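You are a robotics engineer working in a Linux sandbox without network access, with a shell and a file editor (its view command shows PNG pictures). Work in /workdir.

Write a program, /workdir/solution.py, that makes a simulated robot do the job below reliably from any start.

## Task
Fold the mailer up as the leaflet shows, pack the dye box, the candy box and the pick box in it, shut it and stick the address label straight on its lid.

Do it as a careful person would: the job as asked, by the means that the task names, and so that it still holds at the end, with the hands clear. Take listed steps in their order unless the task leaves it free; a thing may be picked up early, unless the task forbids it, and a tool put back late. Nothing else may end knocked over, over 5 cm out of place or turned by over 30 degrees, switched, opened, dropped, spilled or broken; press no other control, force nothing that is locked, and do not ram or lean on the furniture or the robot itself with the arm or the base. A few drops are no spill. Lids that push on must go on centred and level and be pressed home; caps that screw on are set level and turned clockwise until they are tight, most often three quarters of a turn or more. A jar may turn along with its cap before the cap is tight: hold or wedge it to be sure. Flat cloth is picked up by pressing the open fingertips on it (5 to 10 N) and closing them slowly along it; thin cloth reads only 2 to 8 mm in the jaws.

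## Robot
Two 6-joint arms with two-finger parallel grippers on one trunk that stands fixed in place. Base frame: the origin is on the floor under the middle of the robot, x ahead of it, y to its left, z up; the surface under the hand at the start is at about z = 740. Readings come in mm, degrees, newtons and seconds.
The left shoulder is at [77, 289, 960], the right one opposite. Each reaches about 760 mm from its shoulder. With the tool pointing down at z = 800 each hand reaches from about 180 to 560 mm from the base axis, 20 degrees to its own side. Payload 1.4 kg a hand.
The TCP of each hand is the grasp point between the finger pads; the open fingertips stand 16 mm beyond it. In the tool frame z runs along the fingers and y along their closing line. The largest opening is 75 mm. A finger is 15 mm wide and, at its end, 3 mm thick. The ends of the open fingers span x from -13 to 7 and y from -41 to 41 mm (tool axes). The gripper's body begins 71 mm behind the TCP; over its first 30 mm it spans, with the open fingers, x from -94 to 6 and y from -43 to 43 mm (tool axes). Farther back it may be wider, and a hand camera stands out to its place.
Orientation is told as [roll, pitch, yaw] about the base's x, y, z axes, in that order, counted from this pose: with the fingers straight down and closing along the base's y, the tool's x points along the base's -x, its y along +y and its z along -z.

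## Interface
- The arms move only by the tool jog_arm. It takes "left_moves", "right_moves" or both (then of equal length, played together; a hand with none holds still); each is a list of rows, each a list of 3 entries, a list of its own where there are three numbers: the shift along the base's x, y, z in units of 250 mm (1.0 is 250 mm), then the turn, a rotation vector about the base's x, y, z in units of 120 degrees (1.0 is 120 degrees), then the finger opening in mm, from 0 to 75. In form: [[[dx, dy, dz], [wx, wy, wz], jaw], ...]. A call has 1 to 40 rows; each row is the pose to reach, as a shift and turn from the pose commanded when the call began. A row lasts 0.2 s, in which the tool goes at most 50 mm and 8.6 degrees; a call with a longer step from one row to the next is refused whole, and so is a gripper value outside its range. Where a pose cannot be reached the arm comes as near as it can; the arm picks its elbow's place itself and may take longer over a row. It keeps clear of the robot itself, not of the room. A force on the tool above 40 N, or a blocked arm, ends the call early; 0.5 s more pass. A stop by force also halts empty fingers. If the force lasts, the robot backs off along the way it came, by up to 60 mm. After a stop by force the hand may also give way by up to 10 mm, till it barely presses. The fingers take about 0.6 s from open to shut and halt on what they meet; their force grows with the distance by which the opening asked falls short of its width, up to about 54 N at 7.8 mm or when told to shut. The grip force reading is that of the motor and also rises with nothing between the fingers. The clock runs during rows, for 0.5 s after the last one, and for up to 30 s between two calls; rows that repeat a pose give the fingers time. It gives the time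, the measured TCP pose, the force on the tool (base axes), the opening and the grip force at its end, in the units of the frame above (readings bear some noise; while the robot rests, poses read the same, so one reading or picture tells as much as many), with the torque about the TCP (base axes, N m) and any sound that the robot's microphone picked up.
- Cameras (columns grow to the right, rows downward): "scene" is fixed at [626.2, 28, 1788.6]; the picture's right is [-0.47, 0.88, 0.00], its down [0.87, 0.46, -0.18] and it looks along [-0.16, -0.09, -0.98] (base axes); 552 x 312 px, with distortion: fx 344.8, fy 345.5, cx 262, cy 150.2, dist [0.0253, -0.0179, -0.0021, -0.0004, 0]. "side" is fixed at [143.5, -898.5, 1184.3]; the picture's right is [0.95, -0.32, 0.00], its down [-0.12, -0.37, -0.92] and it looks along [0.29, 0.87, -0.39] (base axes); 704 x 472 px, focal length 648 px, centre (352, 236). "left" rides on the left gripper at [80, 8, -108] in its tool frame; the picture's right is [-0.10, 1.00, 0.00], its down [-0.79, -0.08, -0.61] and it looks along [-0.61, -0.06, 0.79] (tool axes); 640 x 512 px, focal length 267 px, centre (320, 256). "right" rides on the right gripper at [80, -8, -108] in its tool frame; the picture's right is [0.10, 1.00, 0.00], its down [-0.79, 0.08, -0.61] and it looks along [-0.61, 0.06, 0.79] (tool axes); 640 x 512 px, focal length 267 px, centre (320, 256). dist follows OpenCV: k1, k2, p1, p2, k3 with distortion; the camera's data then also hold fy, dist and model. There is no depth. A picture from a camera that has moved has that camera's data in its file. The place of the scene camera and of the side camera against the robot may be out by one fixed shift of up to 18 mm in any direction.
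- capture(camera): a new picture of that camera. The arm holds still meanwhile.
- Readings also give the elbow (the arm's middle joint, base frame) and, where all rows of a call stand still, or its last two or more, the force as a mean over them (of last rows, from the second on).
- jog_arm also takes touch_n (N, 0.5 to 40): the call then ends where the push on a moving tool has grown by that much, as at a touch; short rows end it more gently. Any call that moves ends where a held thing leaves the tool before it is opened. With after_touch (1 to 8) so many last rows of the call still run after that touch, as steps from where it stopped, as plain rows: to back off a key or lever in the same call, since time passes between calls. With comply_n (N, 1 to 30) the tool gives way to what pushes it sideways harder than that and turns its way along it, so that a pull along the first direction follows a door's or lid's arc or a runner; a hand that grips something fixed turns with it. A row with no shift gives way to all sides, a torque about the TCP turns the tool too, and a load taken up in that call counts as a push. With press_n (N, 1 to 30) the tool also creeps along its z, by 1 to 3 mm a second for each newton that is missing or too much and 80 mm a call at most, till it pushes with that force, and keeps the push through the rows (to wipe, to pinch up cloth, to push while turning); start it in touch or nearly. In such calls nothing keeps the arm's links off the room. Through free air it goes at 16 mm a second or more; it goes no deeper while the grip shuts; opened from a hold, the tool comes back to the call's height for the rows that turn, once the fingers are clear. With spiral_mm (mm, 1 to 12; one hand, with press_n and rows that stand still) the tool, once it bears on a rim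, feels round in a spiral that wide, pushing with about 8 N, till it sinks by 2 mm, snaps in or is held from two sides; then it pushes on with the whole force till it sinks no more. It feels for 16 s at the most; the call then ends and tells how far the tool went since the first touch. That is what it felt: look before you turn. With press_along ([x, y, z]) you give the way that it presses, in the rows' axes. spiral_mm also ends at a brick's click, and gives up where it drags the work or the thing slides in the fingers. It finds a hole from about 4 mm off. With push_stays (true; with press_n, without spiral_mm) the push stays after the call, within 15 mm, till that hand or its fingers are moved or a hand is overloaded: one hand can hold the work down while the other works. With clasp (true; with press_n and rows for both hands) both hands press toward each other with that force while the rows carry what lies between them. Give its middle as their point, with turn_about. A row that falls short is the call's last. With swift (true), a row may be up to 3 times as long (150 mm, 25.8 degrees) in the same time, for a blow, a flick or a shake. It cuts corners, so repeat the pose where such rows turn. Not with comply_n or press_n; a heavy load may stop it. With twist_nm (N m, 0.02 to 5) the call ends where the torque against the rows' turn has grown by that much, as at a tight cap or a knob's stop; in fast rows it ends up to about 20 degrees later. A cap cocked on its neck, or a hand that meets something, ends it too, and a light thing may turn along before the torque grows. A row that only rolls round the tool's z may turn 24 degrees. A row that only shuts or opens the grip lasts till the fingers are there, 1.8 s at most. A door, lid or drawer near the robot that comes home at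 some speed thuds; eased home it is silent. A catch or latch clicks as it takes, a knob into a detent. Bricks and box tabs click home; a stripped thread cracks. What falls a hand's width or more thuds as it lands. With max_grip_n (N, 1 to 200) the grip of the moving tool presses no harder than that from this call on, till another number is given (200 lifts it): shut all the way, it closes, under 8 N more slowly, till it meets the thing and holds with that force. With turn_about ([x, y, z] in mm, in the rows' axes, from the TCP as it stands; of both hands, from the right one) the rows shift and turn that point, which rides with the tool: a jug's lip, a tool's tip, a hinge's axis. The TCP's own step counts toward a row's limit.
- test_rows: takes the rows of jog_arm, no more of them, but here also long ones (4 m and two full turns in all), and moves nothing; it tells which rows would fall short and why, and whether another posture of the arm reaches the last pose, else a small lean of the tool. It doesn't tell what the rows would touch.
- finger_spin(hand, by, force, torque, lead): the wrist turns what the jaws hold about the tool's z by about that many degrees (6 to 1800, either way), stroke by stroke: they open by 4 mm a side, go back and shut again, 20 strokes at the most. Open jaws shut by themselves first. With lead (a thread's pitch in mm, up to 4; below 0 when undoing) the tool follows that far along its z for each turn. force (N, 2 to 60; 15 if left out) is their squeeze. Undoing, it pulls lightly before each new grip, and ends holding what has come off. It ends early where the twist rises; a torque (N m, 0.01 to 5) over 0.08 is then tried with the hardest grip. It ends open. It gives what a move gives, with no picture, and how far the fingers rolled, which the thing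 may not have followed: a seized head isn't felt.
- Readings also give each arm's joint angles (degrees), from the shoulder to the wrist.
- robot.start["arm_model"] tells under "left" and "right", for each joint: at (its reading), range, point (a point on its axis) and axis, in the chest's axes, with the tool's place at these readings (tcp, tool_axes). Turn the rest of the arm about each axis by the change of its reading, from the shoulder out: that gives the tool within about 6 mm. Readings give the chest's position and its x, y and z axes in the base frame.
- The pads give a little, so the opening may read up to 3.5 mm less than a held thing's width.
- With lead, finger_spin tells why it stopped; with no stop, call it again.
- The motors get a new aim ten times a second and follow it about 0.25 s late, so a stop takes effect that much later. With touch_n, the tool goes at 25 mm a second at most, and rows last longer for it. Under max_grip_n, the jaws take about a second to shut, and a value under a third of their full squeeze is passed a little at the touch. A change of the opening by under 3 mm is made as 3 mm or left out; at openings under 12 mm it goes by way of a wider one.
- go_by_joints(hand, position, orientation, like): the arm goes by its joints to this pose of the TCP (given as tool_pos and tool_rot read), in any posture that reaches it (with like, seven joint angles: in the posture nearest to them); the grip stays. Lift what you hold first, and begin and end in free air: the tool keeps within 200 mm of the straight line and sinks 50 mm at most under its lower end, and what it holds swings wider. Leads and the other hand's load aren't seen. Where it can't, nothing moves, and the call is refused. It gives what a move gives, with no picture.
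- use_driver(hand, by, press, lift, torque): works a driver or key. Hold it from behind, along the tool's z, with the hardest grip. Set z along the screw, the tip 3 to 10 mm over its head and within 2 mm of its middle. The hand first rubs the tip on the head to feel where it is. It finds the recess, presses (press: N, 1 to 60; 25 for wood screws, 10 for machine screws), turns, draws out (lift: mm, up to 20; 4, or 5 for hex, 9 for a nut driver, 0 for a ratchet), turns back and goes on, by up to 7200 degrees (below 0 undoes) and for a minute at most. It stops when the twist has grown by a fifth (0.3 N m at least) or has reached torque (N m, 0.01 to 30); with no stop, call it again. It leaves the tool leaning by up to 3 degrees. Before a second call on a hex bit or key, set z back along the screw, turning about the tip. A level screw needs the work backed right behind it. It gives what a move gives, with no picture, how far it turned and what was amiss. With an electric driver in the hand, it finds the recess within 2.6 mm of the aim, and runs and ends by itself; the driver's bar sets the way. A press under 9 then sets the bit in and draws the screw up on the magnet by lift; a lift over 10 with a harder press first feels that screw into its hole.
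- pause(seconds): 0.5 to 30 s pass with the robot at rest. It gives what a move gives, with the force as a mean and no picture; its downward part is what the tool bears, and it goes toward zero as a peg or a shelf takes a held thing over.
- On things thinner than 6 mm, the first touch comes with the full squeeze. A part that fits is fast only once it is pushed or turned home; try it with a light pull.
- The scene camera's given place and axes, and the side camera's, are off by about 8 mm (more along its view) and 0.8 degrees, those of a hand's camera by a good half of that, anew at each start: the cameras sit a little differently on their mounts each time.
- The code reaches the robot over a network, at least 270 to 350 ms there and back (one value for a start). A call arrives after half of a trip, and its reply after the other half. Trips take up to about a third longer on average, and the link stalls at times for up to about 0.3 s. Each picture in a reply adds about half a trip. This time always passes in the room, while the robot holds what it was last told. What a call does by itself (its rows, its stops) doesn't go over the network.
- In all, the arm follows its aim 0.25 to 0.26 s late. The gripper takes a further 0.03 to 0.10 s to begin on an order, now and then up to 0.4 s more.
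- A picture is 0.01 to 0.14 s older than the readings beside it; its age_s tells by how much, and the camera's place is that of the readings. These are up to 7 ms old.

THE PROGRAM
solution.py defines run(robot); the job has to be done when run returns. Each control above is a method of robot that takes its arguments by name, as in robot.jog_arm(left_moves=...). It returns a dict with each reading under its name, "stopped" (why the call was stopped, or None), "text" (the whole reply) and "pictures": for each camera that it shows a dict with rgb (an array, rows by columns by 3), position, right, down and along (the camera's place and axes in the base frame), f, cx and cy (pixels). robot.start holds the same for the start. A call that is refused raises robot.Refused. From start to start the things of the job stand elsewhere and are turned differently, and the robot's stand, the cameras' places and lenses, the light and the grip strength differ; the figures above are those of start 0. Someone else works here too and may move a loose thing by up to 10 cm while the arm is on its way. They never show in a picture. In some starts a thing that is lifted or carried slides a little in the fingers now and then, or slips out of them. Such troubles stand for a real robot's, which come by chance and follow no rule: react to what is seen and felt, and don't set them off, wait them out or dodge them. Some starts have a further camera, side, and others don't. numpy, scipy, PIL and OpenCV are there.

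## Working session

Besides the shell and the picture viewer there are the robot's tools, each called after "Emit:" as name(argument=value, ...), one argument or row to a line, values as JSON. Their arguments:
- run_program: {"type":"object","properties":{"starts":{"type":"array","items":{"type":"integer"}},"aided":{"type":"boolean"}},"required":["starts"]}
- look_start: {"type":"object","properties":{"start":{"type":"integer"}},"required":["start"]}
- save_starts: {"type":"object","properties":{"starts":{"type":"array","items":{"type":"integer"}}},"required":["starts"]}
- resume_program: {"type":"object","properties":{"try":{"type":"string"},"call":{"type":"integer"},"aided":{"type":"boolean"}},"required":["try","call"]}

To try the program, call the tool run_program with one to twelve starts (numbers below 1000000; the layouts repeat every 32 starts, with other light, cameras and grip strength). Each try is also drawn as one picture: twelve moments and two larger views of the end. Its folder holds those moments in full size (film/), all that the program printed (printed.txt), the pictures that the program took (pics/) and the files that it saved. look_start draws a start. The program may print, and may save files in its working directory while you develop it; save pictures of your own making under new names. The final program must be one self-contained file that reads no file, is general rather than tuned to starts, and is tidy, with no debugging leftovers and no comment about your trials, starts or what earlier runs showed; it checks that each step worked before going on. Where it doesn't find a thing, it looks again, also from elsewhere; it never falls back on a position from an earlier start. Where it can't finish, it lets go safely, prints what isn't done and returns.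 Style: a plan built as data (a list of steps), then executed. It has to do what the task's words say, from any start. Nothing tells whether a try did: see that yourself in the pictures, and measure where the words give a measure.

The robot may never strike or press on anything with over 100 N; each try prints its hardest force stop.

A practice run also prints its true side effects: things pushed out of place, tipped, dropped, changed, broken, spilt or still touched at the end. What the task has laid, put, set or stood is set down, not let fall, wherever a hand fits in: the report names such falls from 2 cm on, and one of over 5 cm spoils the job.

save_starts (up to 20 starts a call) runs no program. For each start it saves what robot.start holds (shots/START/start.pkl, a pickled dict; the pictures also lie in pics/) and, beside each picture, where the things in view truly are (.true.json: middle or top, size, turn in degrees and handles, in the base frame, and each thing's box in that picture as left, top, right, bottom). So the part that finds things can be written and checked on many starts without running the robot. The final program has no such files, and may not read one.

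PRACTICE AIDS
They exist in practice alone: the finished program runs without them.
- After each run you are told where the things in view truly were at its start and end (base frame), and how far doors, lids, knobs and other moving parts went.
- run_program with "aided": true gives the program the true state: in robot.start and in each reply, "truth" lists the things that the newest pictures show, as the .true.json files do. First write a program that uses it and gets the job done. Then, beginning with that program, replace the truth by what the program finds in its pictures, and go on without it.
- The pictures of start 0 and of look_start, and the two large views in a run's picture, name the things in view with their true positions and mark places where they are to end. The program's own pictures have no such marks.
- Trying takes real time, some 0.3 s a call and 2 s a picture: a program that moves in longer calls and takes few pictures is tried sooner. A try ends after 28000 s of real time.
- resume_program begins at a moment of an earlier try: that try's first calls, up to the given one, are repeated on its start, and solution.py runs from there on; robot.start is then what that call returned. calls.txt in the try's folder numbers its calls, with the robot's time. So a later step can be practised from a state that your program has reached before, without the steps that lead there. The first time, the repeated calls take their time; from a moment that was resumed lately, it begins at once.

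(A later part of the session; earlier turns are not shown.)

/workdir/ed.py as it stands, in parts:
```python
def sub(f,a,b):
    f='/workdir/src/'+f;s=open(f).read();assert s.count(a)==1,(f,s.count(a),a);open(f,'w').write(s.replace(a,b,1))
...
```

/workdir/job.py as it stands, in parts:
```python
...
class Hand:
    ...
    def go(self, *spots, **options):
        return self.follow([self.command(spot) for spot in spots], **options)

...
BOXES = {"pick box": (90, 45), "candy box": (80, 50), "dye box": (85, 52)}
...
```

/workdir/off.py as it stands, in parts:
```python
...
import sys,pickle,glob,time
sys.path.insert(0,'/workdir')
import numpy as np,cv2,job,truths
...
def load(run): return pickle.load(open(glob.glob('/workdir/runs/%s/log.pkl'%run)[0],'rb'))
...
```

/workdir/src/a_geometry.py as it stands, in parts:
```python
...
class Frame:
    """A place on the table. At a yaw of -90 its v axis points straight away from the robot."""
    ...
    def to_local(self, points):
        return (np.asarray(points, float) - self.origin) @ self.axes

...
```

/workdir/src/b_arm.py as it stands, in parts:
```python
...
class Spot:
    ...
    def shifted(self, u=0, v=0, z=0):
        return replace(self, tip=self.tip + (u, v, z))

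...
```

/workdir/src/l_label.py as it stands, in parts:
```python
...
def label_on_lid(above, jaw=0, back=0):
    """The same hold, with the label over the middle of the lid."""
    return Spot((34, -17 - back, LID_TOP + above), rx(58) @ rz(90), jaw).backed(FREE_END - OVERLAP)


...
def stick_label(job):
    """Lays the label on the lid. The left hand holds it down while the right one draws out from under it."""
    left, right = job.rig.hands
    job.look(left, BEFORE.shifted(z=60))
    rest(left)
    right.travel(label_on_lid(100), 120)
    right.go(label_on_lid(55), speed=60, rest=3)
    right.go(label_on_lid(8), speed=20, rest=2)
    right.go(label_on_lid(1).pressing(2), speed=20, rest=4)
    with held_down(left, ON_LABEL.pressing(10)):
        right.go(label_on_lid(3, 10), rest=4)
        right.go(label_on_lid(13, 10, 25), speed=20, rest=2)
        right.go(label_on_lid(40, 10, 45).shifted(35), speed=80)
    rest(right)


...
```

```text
truly, at the start (base frame, mm): mailer middle [379.0, -37.0, 741.0], turned -121.0 degrees; dye box middle [259.0, 203.0, 748.0], turned 169.0 degrees; mailer inside top [383.0, -39.0, 743.0], turned -121.0 degrees; candy box middle [372.0, 237.0, 748.0], turned -92.0 degrees; pick box middle [290.0, -337.0, 748.0], turned -31.0 degrees; address label middle [485.0, -357.0, 815.0], turned -103.0 degrees; mailer right back ear middle [394.0, -193.0, 741.0], turned to 0.0 degrees (shut 90.0, open 0.0); mailer right outer wall middle [308.0, -155.0, 741.0], turned to -0.0 degrees (shut 90.0, open 0.0); mailer right wall top middle [289.0, -188.0, 741.0], turned to 0.0 degrees (shut 90.0, open 0.0); mailer right inner wall middle [269.0, -221.0, 741.0], turned to 0.0 degrees (shut 90.0, open 0.0); mailer front wall middle [299.0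, 12.0, 741.0], turned to 0.0 degrees (shut 90.0, open 0.0); mailer right lid wing middle [479.0, -234.0, 741.0], turned to 0.0 degrees (shut 90.0, open 0.0); mailer left front ear middle [365.0, 119.0, 741.0], turned to -0.0 degrees (shut 90.0, open 0.0); mailer right front ear middle [235.0, -97.0, 741.0], turned to -0.0 degrees (shut 90.0, open 0.0); mailer back wall middle [460.0, -85.0, 741.0], turned to -0.0 degrees (shut 90.0, open 0.0); mailer lid middle [539.0, -132.0, 741.0], turned to -0.0 degrees (shut 90.0, open 0.0)
truly, at the end (base frame, mm): mailer middle [381.0, -36.0, 742.0], turned -121.0 degrees; dye box middle [259.0, 203.0, 748.0], turned 169.0 degrees; mailer inside top [384.0, -38.0, 743.0], turned -121.0 degrees; candy box middle [372.0, 237.0, 748.0], turned -92.0 degrees; pick box middle [290.0, -337.0, 748.0], turned -31.0 degrees; address label middle [439.0, -73.0, 744.0], turned -88.0 degrees; fresh egg middle [340.0, 356.0, 772.0], turned -90.0 degrees; fresh egg middle [268.0, 356.0, 772.0], turned -90.0 degrees; pulp tray middle [304.0, 418.0, 749.0], turned -90.0 degrees; cooker lid middle [487.0, 428.0, 778.0], turned -88.0 degrees; mailer right inner wall middle [270.0, -220.0, 742.0], turned to -0.0 degrees (shut 90.0, open 0.0); label feeder middle [520.0, -365.0, 777.0], turned -104.0 degrees; mailer right wall top middle [289.0, -188.0, 742.0], turned to -0.0 degrees (shut 90.0, open 0.0); mailer right back ear middle [395.0, -192.0, 742.0], turned to 0.2 degrees (shut 90.0, open 0.0); water beaker middle [382.0, 538.0, 773.0], turned -90.0 degrees; mailer right lid wing middle [480.0, -234.0, 742.0], turned to 0.2 degrees (shut 90.0, open 0.0)
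truly, parts that move: mailer right back ear turns from 90 (shut) to 0 (open) degrees: 0 at the start, 0 to 0.2 on the way, 0.2 at the end; mailer right outer wall turns from 90 (shut) to 0 (open) degrees: -0 at the start, -0 to 0.2 on the way, 0.1 at the end; mailer right wall top turns from 90 (shut) to 0 (open) degrees: 0 at the start, 0 to 0 on the way, -0 at the end; mailer right inner wall turns from 90 (shut) to 0 (open) degrees: 0 at the start, 0 to 0 on the way, -0 at the end; mailer front wall turns from 90 (shut) to 0 (open) degrees: 0 at the start, 0 to 0 on the way, 0 at the end; mailer right lid wing turns from 90 (shut) to 0 (open) degrees: 0 at the start, 0 to 0.2 on the way, 0.2 at the end; mailer left front ear turns from 90 (shut) to 0 (open) degrees: -0 at the start, -0 to -0 on the way, -0 at the end; mailer right front ear turns from 90 (shut) to 0 (open) degrees: -0 at the start, -0 to 0.1 on the way, 0.1 at the end
0:n49 lean 40 new True   taken [-23. -29. 153.] y6 t60 z[111, 195];
1:n60   over [ -0. -10.  42.] y7 t48 z[5, 80]; high -1 [ 35. -33.  13.]  down [-0. -1. 12.] y2 t0 z[3, 21]; l [-24.   0.   2.]  held [ 1. -1. 12.] y2 t0 z[3, 20];  open [ 1. -1. 10.] y2 t0 z[3, 17];  out [ 1. -1.  4.] y2 t0 z[3, 5];  end [-0. -1.  4.] y2 t0 z[3, 5];
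2:n81 end M 376,-36,-121 d-5,0,0  real 226

start 285: the program ran to its end; ended at 162 s after 86 calls; force stops 0; side effects: none; picture: runs/142_start285/film.png
truly, at the start (base frame, mm): mailer middle [331.0, -44.0, 741.0], turned -89.0 degrees; dye box middle [292.0, 270.0, 748.0], turned -143.0 degrees; mailer inside top [335.0, -44.0, 743.0], turned -89.0 degrees; candy box middle [452.0, 290.0, 748.0], turned 154.0 degrees; pick box middle [266.0, -345.0, 748.0], turned 47.0 degrees; address label middle [457.0, -257.0, 815.0], turned -96.0 degrees; mailer left outer wall middle [327.0, 94.0, 741.0], turned to -0.0 degrees (shut 90.0, open 0.0); mailer right wall top middle [335.0, -221.0, 741.0], turned to 0.0 degrees (shut 90.0, open 0.0); mailer right outer wall middle [334.0, -183.0, 741.0], turned to -0.0 degrees (shut 90.0, open 0.0); mailer left wall top middle [326.0, 133.0, 741.0], turned to 0.0 degrees (shut 90.0, open 0.0); mailer right inner wall middle [336.0, -259.0, 741.0], turned to 0.0 degrees (shut 90.0, open 0.0); mailer left inner wall middle [325.0, 170.0, 741.0], turned to 0.0 degrees (shut 90.0, open 0.0); mailer left front ear middle [235.0, 80.0, 741.0], turned to -0.0 degrees (shut 90.0, open 0.0); mailer left back ear middle [420.0, 85.0, 741.0], turned to 0.0 degrees (shut 90.0, open 0.0); mailer right back ear middle [427.0, -168.0, 741.0], turned to 0.0 degrees (shut 90.0, open 0.0); mailer right front ear middle [241.0, -173.0, 741.0], turned to -0.0 degrees (shut 90.0, open 0.0)
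truly, at the end (base frame, mm): mailer middle [332.0, -44.0, 742.0], turned -89.0 degrees; dye box middle [292.0, 270.0, 748.0], turned -143.0 degrees; mailer inside top [336.0, -44.0, 743.0], turned -89.0 degrees; candy box middle [452.0, 290.0, 748.0], turned 154.0 degrees; pick box middle [266.0, -345.0, 748.0], turned 47.0 degrees; address label middle [452.0, -42.0, 744.0], turned -89.0 degrees; fresh egg middle [290.0, 406.0, 772.0], turned -90.0 degrees; mailer right inner wall middle [337.0, -258.0, 742.0], turned to -0.0 degrees (shut 90.0, open 0.0); fresh egg middle [290.0, 468.0, 772.0], turned -90.0 degrees; fresh egg middle [218.0, 406.0, 772.0], turned -90.0 degrees; mailer right wall top middle [336.0, -221.0, 742.0], turned to -0.0 degrees (shut 90.0, open 0.0); cooker lid middle [437.0, 478.0, 778.0], turned -88.0 degrees; label feeder middle [492.0, -260.0, 777.0], turned -96.0 degrees; fresh egg middle [218.0, 468.0, 772.0], turned -90.0 degrees; pulp tray middle [254.0, 468.0, 749.0], turned -90.0 degrees; mailer right outer wall middle [335.0, -182.0, 742.0], turned to 0.1 degrees (shut 90.0, open 0.0)
truly, parts that move: mailer left outer wall turns from 90 (shut) to 0 (open) degrees: -0 at the start, -0 to -0 on the way, -0 at the end; mailer right wall top turns from 90 (shut) to 0 (open) degrees: 0 at the start, 0 to 0 on the way, -0 at the end; mailer right outer wall turns from 90 (shut) to 0 (open) degrees: -0 at the start, -0 to 0.1 on the way, 0.1 at the end; mailer left wall top turns from 90 (shut) to 0 (open) degrees: 0 at the start, 0 to 0 on the way, 0 at the end; mailer right inner wall turns from 90 (shut) to 0 (open) degrees: 0 at the start, 0 to 0 on the way, -0 at the end; mailer left inner wall turns from 90 (shut) to 0 (open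) degrees: 0 at the start, 0 to 0 on the way, -0 at the end; mailer left front ear turns from 90 (shut) to 0 (open) degrees: -0 at the start, -0 to -0 on the way, -0 at the end; mailer left back ear turns from 90 (shut) to 0 (open) degrees: 0 at the start, 0 to 0.1 on the way, 0.1 at the end
0:n51 lean 40 new False   taken [-19. -27. 153.] y6 t59 z[110, 195];
1:n62   over [ 3. -8. 43.] y6 t47 z[6, 80]; high -2 [ 34. -33.  13.]  down [ 3.  1. 12.] y1 t0 z[3, 20]; l [-25.   1.   3.]  held [ 4.  1. 12.] y1 t0 z[3, 20];  open [ 4.  1. 10.] y1 t0 z[3, 17];  out [4. 1. 4.] y1 t0 z[3, 5];  end [4. 2. 4.] y1 t0 z[3, 5];
2:n84 end M 327,-42,-88 d-5,2,1  real 262

start 287: the program ran to its end; ended at 200 s after 106 calls; force stops 0; side effects: none; picture: runs/142_start287/film.png
truly, at the start (base frame, mm): mailer middle [339.0, -15.0, 741.0], turned -75.0 degrees; dye box middle [251.0, 311.0, 748.0], turned -152.0 degrees; mailer inside top [343.0, -14.0, 743.0], turned -75.0 degrees; candy box middle [364.0, 309.0, 748.0], turned 137.0 degrees; pick box middle [271.0, -282.0, 748.0], turned 162.0 degrees; address label middle [481.0, -283.0, 815.0], turned -83.0 degrees; mailer left outer wall middle [303.0, 119.0, 741.0], turned to -0.0 degrees (shut 90.0, open 0.0); mailer left wall top middle [294.0, 156.0, 741.0], turned to 0.0 degrees (shut 90.0, open 0.0); mailer left inner wall middle [284.0, 192.0, 741.0], turned to 0.0 degrees (shut 90.0, open 0.0); mailer left back ear middle [396.0, 131.0, 741.0], turned to 0.0 degrees (shut 90.0, open 0.0); mailer right front ear middle [282.0, -161.0, 741.0], turned to -0.0 degrees (shut 90.0, open 0.0); mailer left front ear middle [217.0, 83.0, 741.0], turned to -0.0 degrees (shut 90.0, open 0.0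); mailer right outer wall middle [374.0, -149.0, 741.0], turned to -0.0 degrees (shut 90.0, open 0.0); mailer right wall top middle [384.0, -186.0, 741.0], turned to 0.0 degrees (shut 90.0, open 0.0); mailer front wall middle [248.0, -39.0, 741.0], turned to 0.0 degrees (shut 90.0, open 0.0); mailer right inner wall middle [394.0, -223.0, 741.0], turned to 0.0 degrees (shut 90.0, open 0.0)
truly, at the end (base frame, mm): mailer middle [340.0, -15.0, 742.0], turned -75.0 degrees; dye box middle [251.0, 311.0, 748.0], turned -152.0 degrees; mailer inside top [344.0, -14.0, 743.0], turned -75.0 degrees; candy box middle [364.0, 309.0, 748.0], turned 137.0 degrees; pick box middle [271.0, -282.0, 748.0], turned 162.0 degrees; address label middle [442.0, 13.0, 743.0], turned -85.0 degrees; fresh egg middle [340.0, 406.0, 772.0], turned -90.0 degrees; fresh egg middle [268.0, 406.0, 772.0], turned -90.0 degrees; fresh egg middle [340.0, 468.0, 772.0], turned -90.0 degrees; fresh egg middle [268.0, 468.0, 772.0], turned -90.0 degrees; pulp tray middle [304.0, 468.0, 749.0], turned -90.0 degrees; mailer right inner wall middle [395.0, -222.0, 742.0], turned to -0.0 degrees (shut 90.0, open 0.0); mailer left inner wall middle [284.0, 192.0, 742.0], turned to -0.0 degrees (shut 90.0, open 0.0); label feeder middle [515.0, -278.0, 777.0], turned -83.0 degrees; fresh egg middle [340.0, 530.0, 772.0], turned -90.0 degrees; mailer right wall top middle [385.0, -186.0, 742.0], turned to -0.0 degrees (shut 90.0, open 0.0)
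truly, parts that move: mailer left outer wall turns from 90 (shut) to 0 (open) degrees: -0 at the start, -0 to -0 on the way, 0 at the end; mailer left wall top turns from 90 (shut) to 0 (open) degrees: 0 at the start, 0 to 0 on the way, 0 at the end; mailer left inner wall turns from 90 (shut) to 0 (open) degrees: 0 at the start, 0 to 0 on the way, -0 at the end; mailer left back ear turns from 90 (shut) to 0 (open) degrees: 0 at the start, 0 to 0 on the way, 0 at the end; mailer right front ear turns from 90 (shut) to 0 (open) degrees: -0 at the start, -0 to -0 on the way, 0 at the end; mailer left front ear turns from 90 (shut) to 0 (open) degrees: -0 at the start, -0 to -0 on the way, -0 at the end; mailer right outer wall turns from 90 (shut) to 0 (open) degrees: -0 at the start, -0 to -0 on the way, 0 at the end; mailer right wall top turns from 90 (shut) to 0 (open) degrees: 0 at the start, 0 to 0 on the way, -0 at the end
0:n71 lean 40 new False   taken [-18. -22. 180.] y6 t34 z[153, 208];
1:n82   over [  4. -10.  75.] y8 t51 z[37, 112]; high -0 [ 35. -33.  12.]  down [  5. -14.  29.] y7 t48 z[3, 55]; l [-25.   0.   3.]  held [ 4. -4. 14.] y5 t8 z[3, 25];  open [ 4. -4. 12.] y5 t8 z[3, 20];  out [ 4. -4.  6.] y5 t6 z[3, 9];  end [ 3. -4.  3.] y5 t0 z[3, 4];
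2:n104 end M 338,-13,-75 d-2,2,-0  real 321
```

```bash
cd /workdir; cat > /tmp/e.py <<'EOF'
import sys; sys.path.insert(0,'/workdir')
from ed import *
sub('l_label.py','''        right.go(label_on_lid(13, 10, 25), speed=20, rest=2)
        right.go(label_on_lid(40, 10, 45).shifted(35), speed=80)''','''        right.go(label_on_lid(15, 10, 32), speed=20, rest=2)
        right.go(label_on_lid(42, 10, 47).shifted(35), speed=80)''')
EOF
python3 /tmp/e.py; python3 build.py; cat > /tmp/a.py <<'EOF'
import sys; sys.path.insert(0,'/workdir')
from off import *
for s in range(128,140):
    L=load('141_start%d'%s);out={}
    for p in L['pics']:
        T={t['name']:t for t in p['truth'] or []}
        if 'mailer' in T: m=T['mailer']
        for n in BOXES:
            if n in T: out[n]=(Frame(*m['centre'][:2],m['yaw']).to_local(T[n]['centre']).round().tolist(),p['n'])
    print(s,out)
EOF
python3 /tmp/a.py; cat src/a_geometry.py src/c_mailer.py src/f_survey.py src/g_place.py
```

```text
128 {'pick box': ([1.0, -3.0, 42.0], 698), 'candy box': ([3.0, -3.0, 27.0], 698), 'dye box': ([2.0, -1.0, 11.0], 698)}
129 {'pick box': ([2.0, -3.0, 42.0], 723), 'candy box': ([-2.0, -5.0, 27.0], 723), 'dye box': ([-3.0, -2.0, 11.0], 723)}
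130 {'pick box': ([2.0, -1.0, 42.0], 797), 'candy box': ([-3.0, 7.0, 27.0], 797), 'dye box': ([1.0, -5.0, 11.0], 797)}
131 {'pick box': ([3.0, 2.0, 42.0], 684), 'candy box': ([-5.0, -5.0, 27.0], 684), 'dye box': ([-2.0, -3.0, 11.0], 684)}
132 {'pick box': ([1.0, -2.0, 42.0], 690), 'candy box': ([0.0, 0.0, 27.0], 690), 'dye box': ([-1.0, -4.0, 11.0], 690)}
133 {'pick box': ([5.0, -1.0, 42.0], 703), 'candy box': ([2.0, -3.0, 27.0], 703), 'dye box': ([-0.0, -4.0, 11.0], 703)}
134 {'pick box': ([4.0, -3.0, 42.0], 671), 'candy box': ([2.0, -3.0, 27.0], 671), 'dye box': ([-0.0, -6.0, 11.0], 671)}
135 {'pick box': ([6.0, -2.0, 42.0], 702), 'candy box': ([1.0, -4.0, 27.0], 702), 'dye box': ([2.0, -6.0, 11.0], 702)}
136 {'pick box': ([4.0, -3.0, 42.0], 723), 'candy box': ([0.0, -2.0, 27.0], 723), 'dye box': ([-0.0, -3.0, 11.0], 723)}
137 {'pick box': ([5.0, 2.0, 42.0], 697), 'candy box': ([1.0, 0.0, 27.0], 697), 'dye box': ([0.0, 0.0, 11.0], 697)}
138 {'pick box': ([1.0, -1.0, 42.0], 719), 'candy box': ([1.0, -2.0, 27.0], 719), 'dye box': ([-2.0, -2.0, 11.0], 719)}
139 {'pick box': ([2.0, 3.0, 42.0], 684), 'candy box': ([1.0, -3.0, 27.0], 684), 'dye box': ([1.0, 1.0, 11.0], 684)}
"""Folds the mailer, packs the three boxes in it, shuts it and sticks the address label on its lid.

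Lengths are in mm, angles in degrees and forces in N. Hand poses are written for the right hand in a
frame on the table (u to the right, v away from the robot, z up) and are mirrored for the left hand.
"""
import copy
import itertools
import math
import re
from contextlib import contextmanager, suppress
from dataclasses import dataclass, replace

import cv2
import numpy as np
from scipy import ndimage
from scipy.spatial.transform import Rotation

TABLE = 740.0
UPRIGHT = np.eye(3)


class Trouble(Exception):
    """A step did not go as it should."""


class OutOfReach(Trouble):
    """A hand did not get to where it was sent."""


# ---------------------------------------------------------------- geometry

def vec(*values):
    return np.array(values, float)


def rotation(vector):
    return cv2.Rodrigues(np.radians(np.asarray(vector, float)))[0]


def rotation_vector(matrix):
    return Rotation.from_matrix(matrix).as_rotvec(degrees=True)


def rx(angle):
    return rotation((angle, 0, 0))


def ry(angle):
    return rotation((0, angle, 0))


def rz(angle):
    return rotation((0, 0, angle))


def polar(angle):
    return vec(math.cos(math.radians(angle)), math.sin(math.radians(angle)))


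def wrap(angle, period=360):
    return (angle + period / 2) % period - period / 2


def corners(*spans):
    return np.array(list(itertools.product(*spans)), float)


def rectangle(length, width, height=0, shift=0):
    return vec((1, 1, 0), (-1, 1, 0), (-1, -1, 0), (1, -1, 0)) * vec(length, width, 0) / 2 + vec(0, shift, height)


def dense(polygons, step=12):
    """Points along the outlines of polygons."""
    return np.vstack([np.linspace(start, end, 1 + int(np.linalg.norm(end - start) / step), endpoint=False)
                      for polygon in polygons for start, end in zip(polygon, np.roll(polygon, -1, axis=0))])


@dataclass
class Frame:
    """A place on the table. At a yaw of -90 its v axis points straight away from the robot."""
    x: float
    y: float
    yaw: float = -90.0

    @property
    def origin(self):
        return vec(self.x, self.y, TABLE)

    @property
    def axes(self):
        return rz(self.yaw)

    def to_base(self, points):
        return np.asarray(points, float) @ self.axes.T + self.origin

    def to_local(self, points):
        return (np.asarray(points, float) - self.origin) @ self.axes

    def place(self):
        return Frame(self.x, self.y, self.yaw)

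    def put(self, other):
        self.x, self.y, self.yaw = other.x, other.y, other.yaw

    def distance(self, other):
        return math.hypot(self.x - other.x, self.y - other.y)


def climb(score, start, steps, rounds=3):
    """Pattern search for the highest score near start."""
    best, steps = np.array(start, float), np.array(steps, float)
    top = score(best)
    for _ in range(rounds):
        for _ in range(12):
            trials = [best + sign * step for step in np.diag(steps) for sign in (1, -1)]
            scores = [score(trial) for trial in trials]
            if max(scores) <= top:
                break
            best, top = trials[int(np.argmax(scores))], max(scores)
        steps /= 2
    return best, top


# ---------------------------------------------------------------- the mailer

HALF = 1.4      # half the card's thickness; the hinges lie this high


def mirrored(outline):
    return [(-u, v) for u, v in outline[::-1]]


def both_halves(outline):
    return outline + mirrored(outline)


class Panel:
    """A piece of the blank, as it lies flat: its hinge, its outline and points along that outline."""

    def __init__(self, parent, hinge, axis, outline):
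        self.parent, self.hinge, self.axis = parent, vec(*hinge, HALF), vec(*axis, 0)
        self.outline = vec(*[(u, v, HALF) for u, v in outline])
        points, tangents = [], []
        for start, end in zip(self.outline, np.roll(self.outline, -1, axis=0)):
            length = np.linalg.norm(end - start)
            count = max(1, int(length / 5))
            points += [start + (end - start) * (i + 0.5) / count for i in range(count)]
            tangents += [(end - start) / length] * count
        self.points, self.tangents = np.array(points), np.array(tangents)

    def contains(self, points):
        (u0, v0, _), (u1, v1, _) = self.outline.T, np.roll(self.outline, -1, axis=0).T
        u, v = points[:, :1], points[:, 1:2]
        return (((v0 > v) != (v1 > v)) & (u < u0 + (u1 - u0) * (v - v0) / (v1 - v0 + 1e-9))).sum(axis=1) % 2 == 1


def cut_blank():
    ear = [(100, 61.5), (149.5, 61.5), (153.5, 65.5), (153.5, 110.5), (129, 124), (100, 126.5)]
    wing = [(92.5, 131.5), (104.6, 133.6), (114.7, 138.6), (124.8, 146.1), (134.9, 156.2), (152.8, 180.8),
            (152.8, 214.5), (92.5, 236.3)]
    panels = {
        "base": Panel(None, (0, 0), (1, 0), both_halves([(103.3, -59), (103.3, 59)])),
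        "front wall": Panel("base", (0, -59), (-1, 0),
                            both_halves([(3, -118.6), (7.3, -121.2), (10.3, -128.5), (100, -128.5), (100, -59)])),
        "back wall": Panel("base", (0, 59), (1, 0), both_halves([(100, 59), (100, 129.2)])),
        "lid": Panel("back wall", (0, 129.2), (1, 0), both_halves([(92.5, 129.2), (92.5, 243.6)])),
        "tuck flap": Panel("lid", (0, 243.6), (1, 0),
                           both_halves([(88.7, 243.6), (88.7, 287), (86, 296), (79, 303.5), (70, 306.6)])),
    }
    for side, sign in (("right", 1), ("left", -1)):
        for name, parent, hinge, outline in (
                ("outer wall", "base", 103.3, [(103.3, -59.2), (173.3, -59.2), (173.3, 59.2), (103.3, 59.2)]),
                ("wall top", side + " outer wall", 173.3, [(173.3, -56), (180.1, -55.7), (180.1, 55.7), (173.3, 56)]),
                ("inner wall", side + " wall top", 180.1, [(180.1, -55.7), (247.3, -53), (247.3, 53), (180.1, 55.7)]),
                ("back ear", "back wall", 100, ear),
                ("front ear", "front wall", 100, [(u, -v) for u, v in ear[::-1]]),
                ("lid wing", "lid", 92.5, wing)):
            outline = outline if sign > 0 else mirrored(outline)
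            panels[f"{side} {name}"] = Panel(parent, (sign * hinge, 0), (0, -sign), outline)
    return panels


PANELS = cut_blank()


class Mailer(Frame):
    """The mailer: the place of its base's middle and the angle of each crease (0 flat, 90 folded)."""

    def __init__(self, x=0.0, y=0.0, yaw=-90.0):
        super().__init__(x, y, yaw)
        self.angles = dict.fromkeys(PANELS, 0.0)

    def changed(self, place=None, **angles):
        other = Mailer(*(place if place is not None else (self.x, self.y, self.yaw)))
        other.angles = {**self.angles, **angles}
        return other

    def poses(self):
        """Turn and shift of each panel, from the flat blank to the base frame."""
        poses = {"base": (self.axes, self.origin)}
        for name, panel in PANELS.items():
            if panel.parent:
                turn, shift = poses[panel.parent]
                folded = turn @ rotation(panel.axis * self.angles[name])
                poses[name] = folded, shift + (turn - folded) @ panel.hinge
        return poses

    def polygons(self):
        return [PANELS[name].outline @ turn.T + shift for name, (turn, shift) in self.poses().items()]

    def surface(self):
        """Points on the edges and the faces of the panels."""
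        return dense([(polygon - polygon.mean(axis=0)) * size + polygon.mean(axis=0) for polygon in self.polygons() for size in (1, 0.4)], 40)

    def first_hit(self, eye, points):
        """Where the rays from the eye first meet card: 1 is at the points, infinite is nowhere."""
        first = np.full(len(points), np.inf)
        for name, (turn, shift) in self.poses().items():
            start, rays = (eye - shift) @ turn, (points - eye) @ turn
            share = (HALF - start[2]) / (rays[:, 2] + 1e-9)
            hit = (share > 0) & (share < first) & PANELS[name].contains(start + share[:, None] * rays)
            first[hit] = share[hit]
        return first

    def rim(self, eye, names):
        """Points on the panels' outlines, on the face that the eye sees, and the way out across the line of sight.

        Returns each point's panel, its place on the flat blank, its place in the room and that way.
        """
        poses, parts = self.poses(), []
        for name in names:
            panel, (turn, shift) = PANELS[name], poses[name]
            face = np.sign((eye - shift) @ turn[:, 2] - HALF)
            flat = panel.points + (0, 0, HALF * face)
            placed = flat @ turn.T + shift
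            out = np.cross(panel.tangents @ turn.T, eye - placed) * face
            parts.append((np.full(len(flat), name), flat, placed, out / np.linalg.norm(out, axis=1, keepdims=True)))
        return [np.concatenate(column) for column in zip(*parts)]


def with_children(names):
    """The panels that move with these creases."""
    found = []
    for name, panel in PANELS.items():
        if name in names or panel.parent in found:
            found.append(name)
    return found


# ---------------------------------------------------------------- the job's state, and looking

TOUR = ((-30, 10, 15, 310), (0, 0, 30, 290), (0, 0, 0, 240), (0, 30, 0, 290), (45, 15, 5, 350), (60, 0, 25, 300),
        (90, 0, 0, 240), (90, 45, 0, 290), (125, 22, 12, 320))      # yaw, lean out, lean back, distance
OVERVIEWS = (((300, 240, 0), 28), ((330, -20, 0), 0))               # target in HOME, lean back
ABOVE = Spot((60, 30, 150), rx(8))
OVER_FRONT = Spot((140, 5, 170), ry(20) @ rz(90))
BEFORE = Spot((60, -110, 170), rx(30))
BESIDE = Spot((175, 10, 255), ry(52) @ rz(90))
ASIDE = Spot((205, 10, 245), ry(42) @ rz(90))
INTO = Spot((10, -58, 150), ry(10) @ rz(90))


def facing(hand, place):
    """A frame at a place whose v axis points away from the hand's shoulder."""
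    return Frame(place.x, place.y, math.degrees(math.atan2(place.y - 300 * hand.side, place.x - 60)) - 90)


class Job:
    """The robot and all that it knows of the table."""

    def __init__(self, robot):
        self.mailer = Mailer()
        self.rig = Rig(robot, self.mailer)
        self.boxes, self.packed, self.label, self.table = {}, [], None, None
        self.folded = None      # the folded mailer, at the place where it is to be packed
        self.keeper = None      # the hand that keeps the back wall up

    def picture(self, hand, spot, frame=None):
        """A picture from a spot, or from a safer one near it."""
        obstacles = self.rig.obstacles(hand)
        with hand.working_in(frame or self.mailer):
            shift = min(corners((0, 30, 60), (0, -30, 30, 60), (0, -20, 30)),
                        key=lambda shift: hand.risk(hand.pose(spot.shifted(*shift)), spot.jaw, obstacles) + np.abs(shift).sum() / 2)
            with suppress(OutOfReach):
                hand.travel(spot.shifted(*shift), rest=2)
        return self.rig.shoot(hand)

    def picture_of(self, hand, place, height, distance):
        """A picture of something on the table, from as steeply above as the hand gets."""
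        frame = Frame(place.x, place.y, np.clip(facing(hand, place).yaw, -130, -50))
        obstacles = self.rig.obstacles(hand)

        def cost(spot, farther):
            return hand.risk(hand.pose(spot, frame), 75, obstacles) / 100 - min(hand.leeway([spot], frame), 12) - spot.turn[2, 2] + farther / 40

        spot, _ = min(((looking_at((0, 0, height), rx(back), distance + farther).opened(75), farther)
                       for back in (-10, 0, 12, 24, 36, 48) for farther in (0, 80)), key=lambda choice: cost(*choice))
        return self.picture(hand, spot, frame)

    def look(self, hand, spot, spans=None, frame=None):
        """Finds the mailer's place anew, and the angles of the creases in spans (least and most for each)."""
        views = []
        for shift, back, least in (((0, 0, 0), 0, 0.6), ((20, -50, 45), 10, 0.45), ((50, 10, 90), 0, 0.33)):
            views.append(self.picture(hand, replace(spot.shifted(*shift), turn=rx(back) @ spot.turn), frame))
            if self.recognise(views, spans, least) or len(views) > 1 and self.recognise(views[-1:], spans, 0.65):
                return
        raise Trouble("the mailer is not to be found")

    def recognise(self, views, spans, least):
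        """Takes the mailer as the pictures show it, if they show at least this share of its outline. Tells whether they do."""
        seen, share = locate(views, self.mailer, spans or {})
        if share < 0.4:
            seen, share = max((seen, share), locate(views, self.mailer, spans or {}, far=True), key=lambda result: result[1])
        if share > least:
            self.mailer.put(seen)
            self.mailer.angles = seen.angles
        return share > least

    def angle(self, crease):
        return self.mailer.angles[crease]


def rest(hand, jaw=None):
    """Takes the hand up and out to its own side."""
    with hand.working_in(HOME), suppress(OutOfReach):
        spot = REST.opened(hand.jaw if jaw is None else jaw)
        if np.linalg.norm(hand.spot().tip - spot.tip) > 15 or spot.jaw != hand.jaw:
            hand.travel(spot)


def table_chart(job):
    return Chart((TRUNK - 20, 850), (job.mailer.y - 480, job.mailer.y + 480))


def look_about(job, x):
    """Pictures of the table on both sides of the mailer, so far ahead of the robot."""
    views = []
    for hand in job.rig.hands:
        views += [job.picture_of(hand, Frame(x, job.mailer.y + y * hand.side), 0, 300) for y in (200, 350)]
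        rest(hand)
    return views


def survey(job):
    """Finds the blank, calibrates the arms on it from all round, and finds the other things."""
    rig, views = job.rig, []
    for hand in rig.hands:
        rest(hand, 75)
        views += [job.picture(hand, looking_at(target, rx(back), 370).opened(75), HOME) for target, back in OVERVIEWS]
        rest(hand)
    middle = find_blank(views + [rig.shoot()])[0].to_base((0, 50, 0))
    centre = Frame(np.clip(middle[0], 370, 470), np.clip(middle[1], -120, 60))
    for hand in rig.hands:
        spots = [looking_at((50, 0, 0), rx(back) @ ry(out) @ rz(yaw), distance).opened(75) for yaw, out, back, distance in TOUR]
        views += [job.picture(hand, spot, centre) for spot in spots if hand.leeway([spot], centre) > 1]
        rest(hand)
    blank, score = find_blank(views)
    if score < 0.5:
        raise Trouble("the blank is not to be found")
    rig.calibrate(views, blank)
    job.mailer.put(blank)
    for hand in rig.hands:
        own = [view for view in views if view.side == hand.side]
        hand.wood = wood_colour(own, blank)
        for view in own:
            view.wood = hand.wood
    chart = table_chart(job)
    for x in (550, 300, None):
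        job.boxes, job.label = {name: find_box(views, name, chart) for name in BOXES}, find_label(views, chart)
        if job.label and all(job.boxes.values()):
            break
        if not x:
            raise Trouble("the boxes and the label are not all to be found")
        views += look_about(job, x)
    job.table = Table(views, blank, job.boxes, job.label)
    rig.clutter = job.table.clutter()


# ---------------------------------------------------------------- choosing places

LOCAL = Frame(0, 0, 0)
SLAB = vec(174, TABLE + 120)    # the arms keep off the robot's foot up to this edge: x and z


def clearance(beside, above):
    """The least distance from a block, of points that are so far beside it and above it; negative within it."""
    return (np.hypot(np.maximum(beside, 0), np.maximum(above, 0)) + np.minimum(np.maximum(beside, above), 0)).min()


class Demand:
    """What some work asks of a place: that the hands reach its spots, and room for them and for what they work on."""

    def __init__(self, job, spots, body, foot, avoid=None, obstacles=None):
        self.table, self.body, self.obstacles = job.table, body, obstacles
        self.avoid = avoid or job.table.clear_of([box_outline(*box) for box in job.boxes.items()])
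        self.poses = [(hand.side, *hand.pose(spot, LOCAL)) for hand, spot in spots]
        hands = np.vstack([np.vstack(gripper_parts(spot.jaw)) @ axes.T + position - LOCAL.origin
                           for (_, spot), (_, position, axes) in zip(spots, self.poses)])
        self.hands = hands[hands[:, 2] < max(150, hands[:, 2].min() + 1)]
        self.low = np.vstack([points[points[:, 2] < BOX_HEIGHT + 20] for points in (body, hands)])
        self.foot = np.vstack([foot, *(hand.mirror @ spot.tip for hand, spot in spots if spot.tip[2] < 6)])

    def margins(self, place):
        """How much there is to spare, in degrees of the joints' ranges or in units of 4 mm."""
        axes, shift, table = place.axes, vec(place.x, place.y, 0), self.table
        reach = min(leeway(side, axes @ position + shift, axes @ turn) for side, position, turn in self.poses)
        body, hands, low, foot = map(place.to_base, (self.body, self.hands, self.low, self.foot))
        lengths = (clearance(table.room(hands), self.hands[:, 2] - CLUTTER), table.room(body).min() + 8,
                   clearance(self.avoid(low), self.low[:, 2] - BOX_HEIGHT) + 8, table.inset(foot).min() + 8,
                   table.inset(body).min() + 110, clearance(*(hands[:, ::2] - SLAB).T))
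        if self.obstacles is not None:
            lengths += (min(gap(self.obstacles, side, axes @ position + shift, axes @ turn, 70) for side, position, turn in self.poses),)
        return np.r_[reach, vec(*lengths) / 4]

    def allows(self, place):
        """Whether the hands get to their spots at all."""
        reach, things, _, _, _, _, slab, *card = self.margins(place)
        return min(reach - 2, things + 5, slab, *card) > 0

    def cost(self, place):
        margins = self.margins(place)
        return float((np.maximum(0, 8 - margins) ** 2 + 40 * np.maximum(0, 2 - margins)).sum())


def mailer_demand(job, spots, mailer=None, avoid=None):
    body = dense((mailer or job.mailer).changed((0, 0, 0)).polygons()) - LOCAL.origin
    return Demand(job, spots, body[body[:, 2] < CLUTTER + 10], rectangle(200, 90, shift=14), avoid)


def best_station(job, demand, near):
    """The best place for the mailer, facing the robot and not needlessly far from a given one."""
    def score(values):
        place = Frame(*values)
        return -demand.cost(place) - (place.distance(near) / 60) ** 2 - ((place.yaw + 90) / 8) ** 2

    grid = corners(job.table.front + np.arange(50, 300, 25), range(-150, 151, 30), range(-126, -53, 12))
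    return Frame(*climb(score, max(grid, key=score), (12, 15, 6))[0])


def blend(keys, step=15):
    """Places along a way through these (x, y, yaw), about so many mm or a third as many degrees apart."""
    legs = [np.linspace(a, b, 2 + int(np.abs((b - a) * (1, 1, 3)).max() / step))[1:] for a, b in zip(keys, keys[1:])]
    return np.vstack(legs)


def route(job, goal):
    """A way for the flat blank to a place, turning about its middle where there is most room."""
    middle, mailer = vec(0, 63, 0), job.mailer
    outline = (dense([panel.outline for panel in PANELS.values()], 25) - middle) @ (1, 1j, 0)
    start, end = mailer.to_base(middle)[:2], goal.to_base(middle)[:2]
    short = wrap(goal.yaw - mailer.yaw)

    def cost(way):
        points = (way[:, :2] @ (1, 1j))[:, None] + np.exp(1j * np.radians(way[:, 2:])) * outline
        points = np.dstack([points.real, points.imag])
        tight = np.maximum(0, 25 - job.table.room(points).min(axis=1))
        overhang = np.maximum(0, -20 - job.table.inset(points).min(axis=1))
        return tight.max() ** 2 + (tight ** 2).sum() / 20 + overhang.max() ** 2 / 100 + 3 * len(way)

    vias = [(start + end) / 2, *(end + corners(range(-120, 41, 20), range(-150, 151, 30)))]
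    ways = [blend([vec(*start, mailer.yaw), vec(*via, mailer.yaw + share * turn),
                   vec(*via, mailer.yaw + (1 - share) * turn), vec(*end, mailer.yaw + turn)])
            for turn in (short, short - math.copysign(360, short)) if abs(turn) < 230 for via in vias for share in (0, 0.25, 0.5)]
    return [Frame(*(way[:2] - (rz(way[2]) @ middle)[:2]), wrap(way[2])) for way in min(ways, key=cost)]


def carry(job, hand, spot, way):
    """Takes the mailer along a way by the hold that the hand has on it."""
    if way:
        goals = [hand.command(spot.shifted(z=3), place) for place in [job.mailer] + way]
        job.mailer.put(way[-1])
        hand.follow(goals + [hand.command(spot)], speed=80, spin=25, rest=1)


def straight_way(start, goal):
    return [Frame(*values) for values in blend([vec(start.x, start.y, start.yaw), vec(goal.x, goal.y, goal.yaw)], 30)]


def way_to_station(job, spots):
    """The way to a better place for the work at these spots; empty if the present one will do."""
    demand = mailer_demand(job, spots)
    goal = best_station(job, demand, job.mailer)
    return [] if demand.cost(job.mailer) < demand.cost(goal) + 6 else straight_way(job.mailer, goal)
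```

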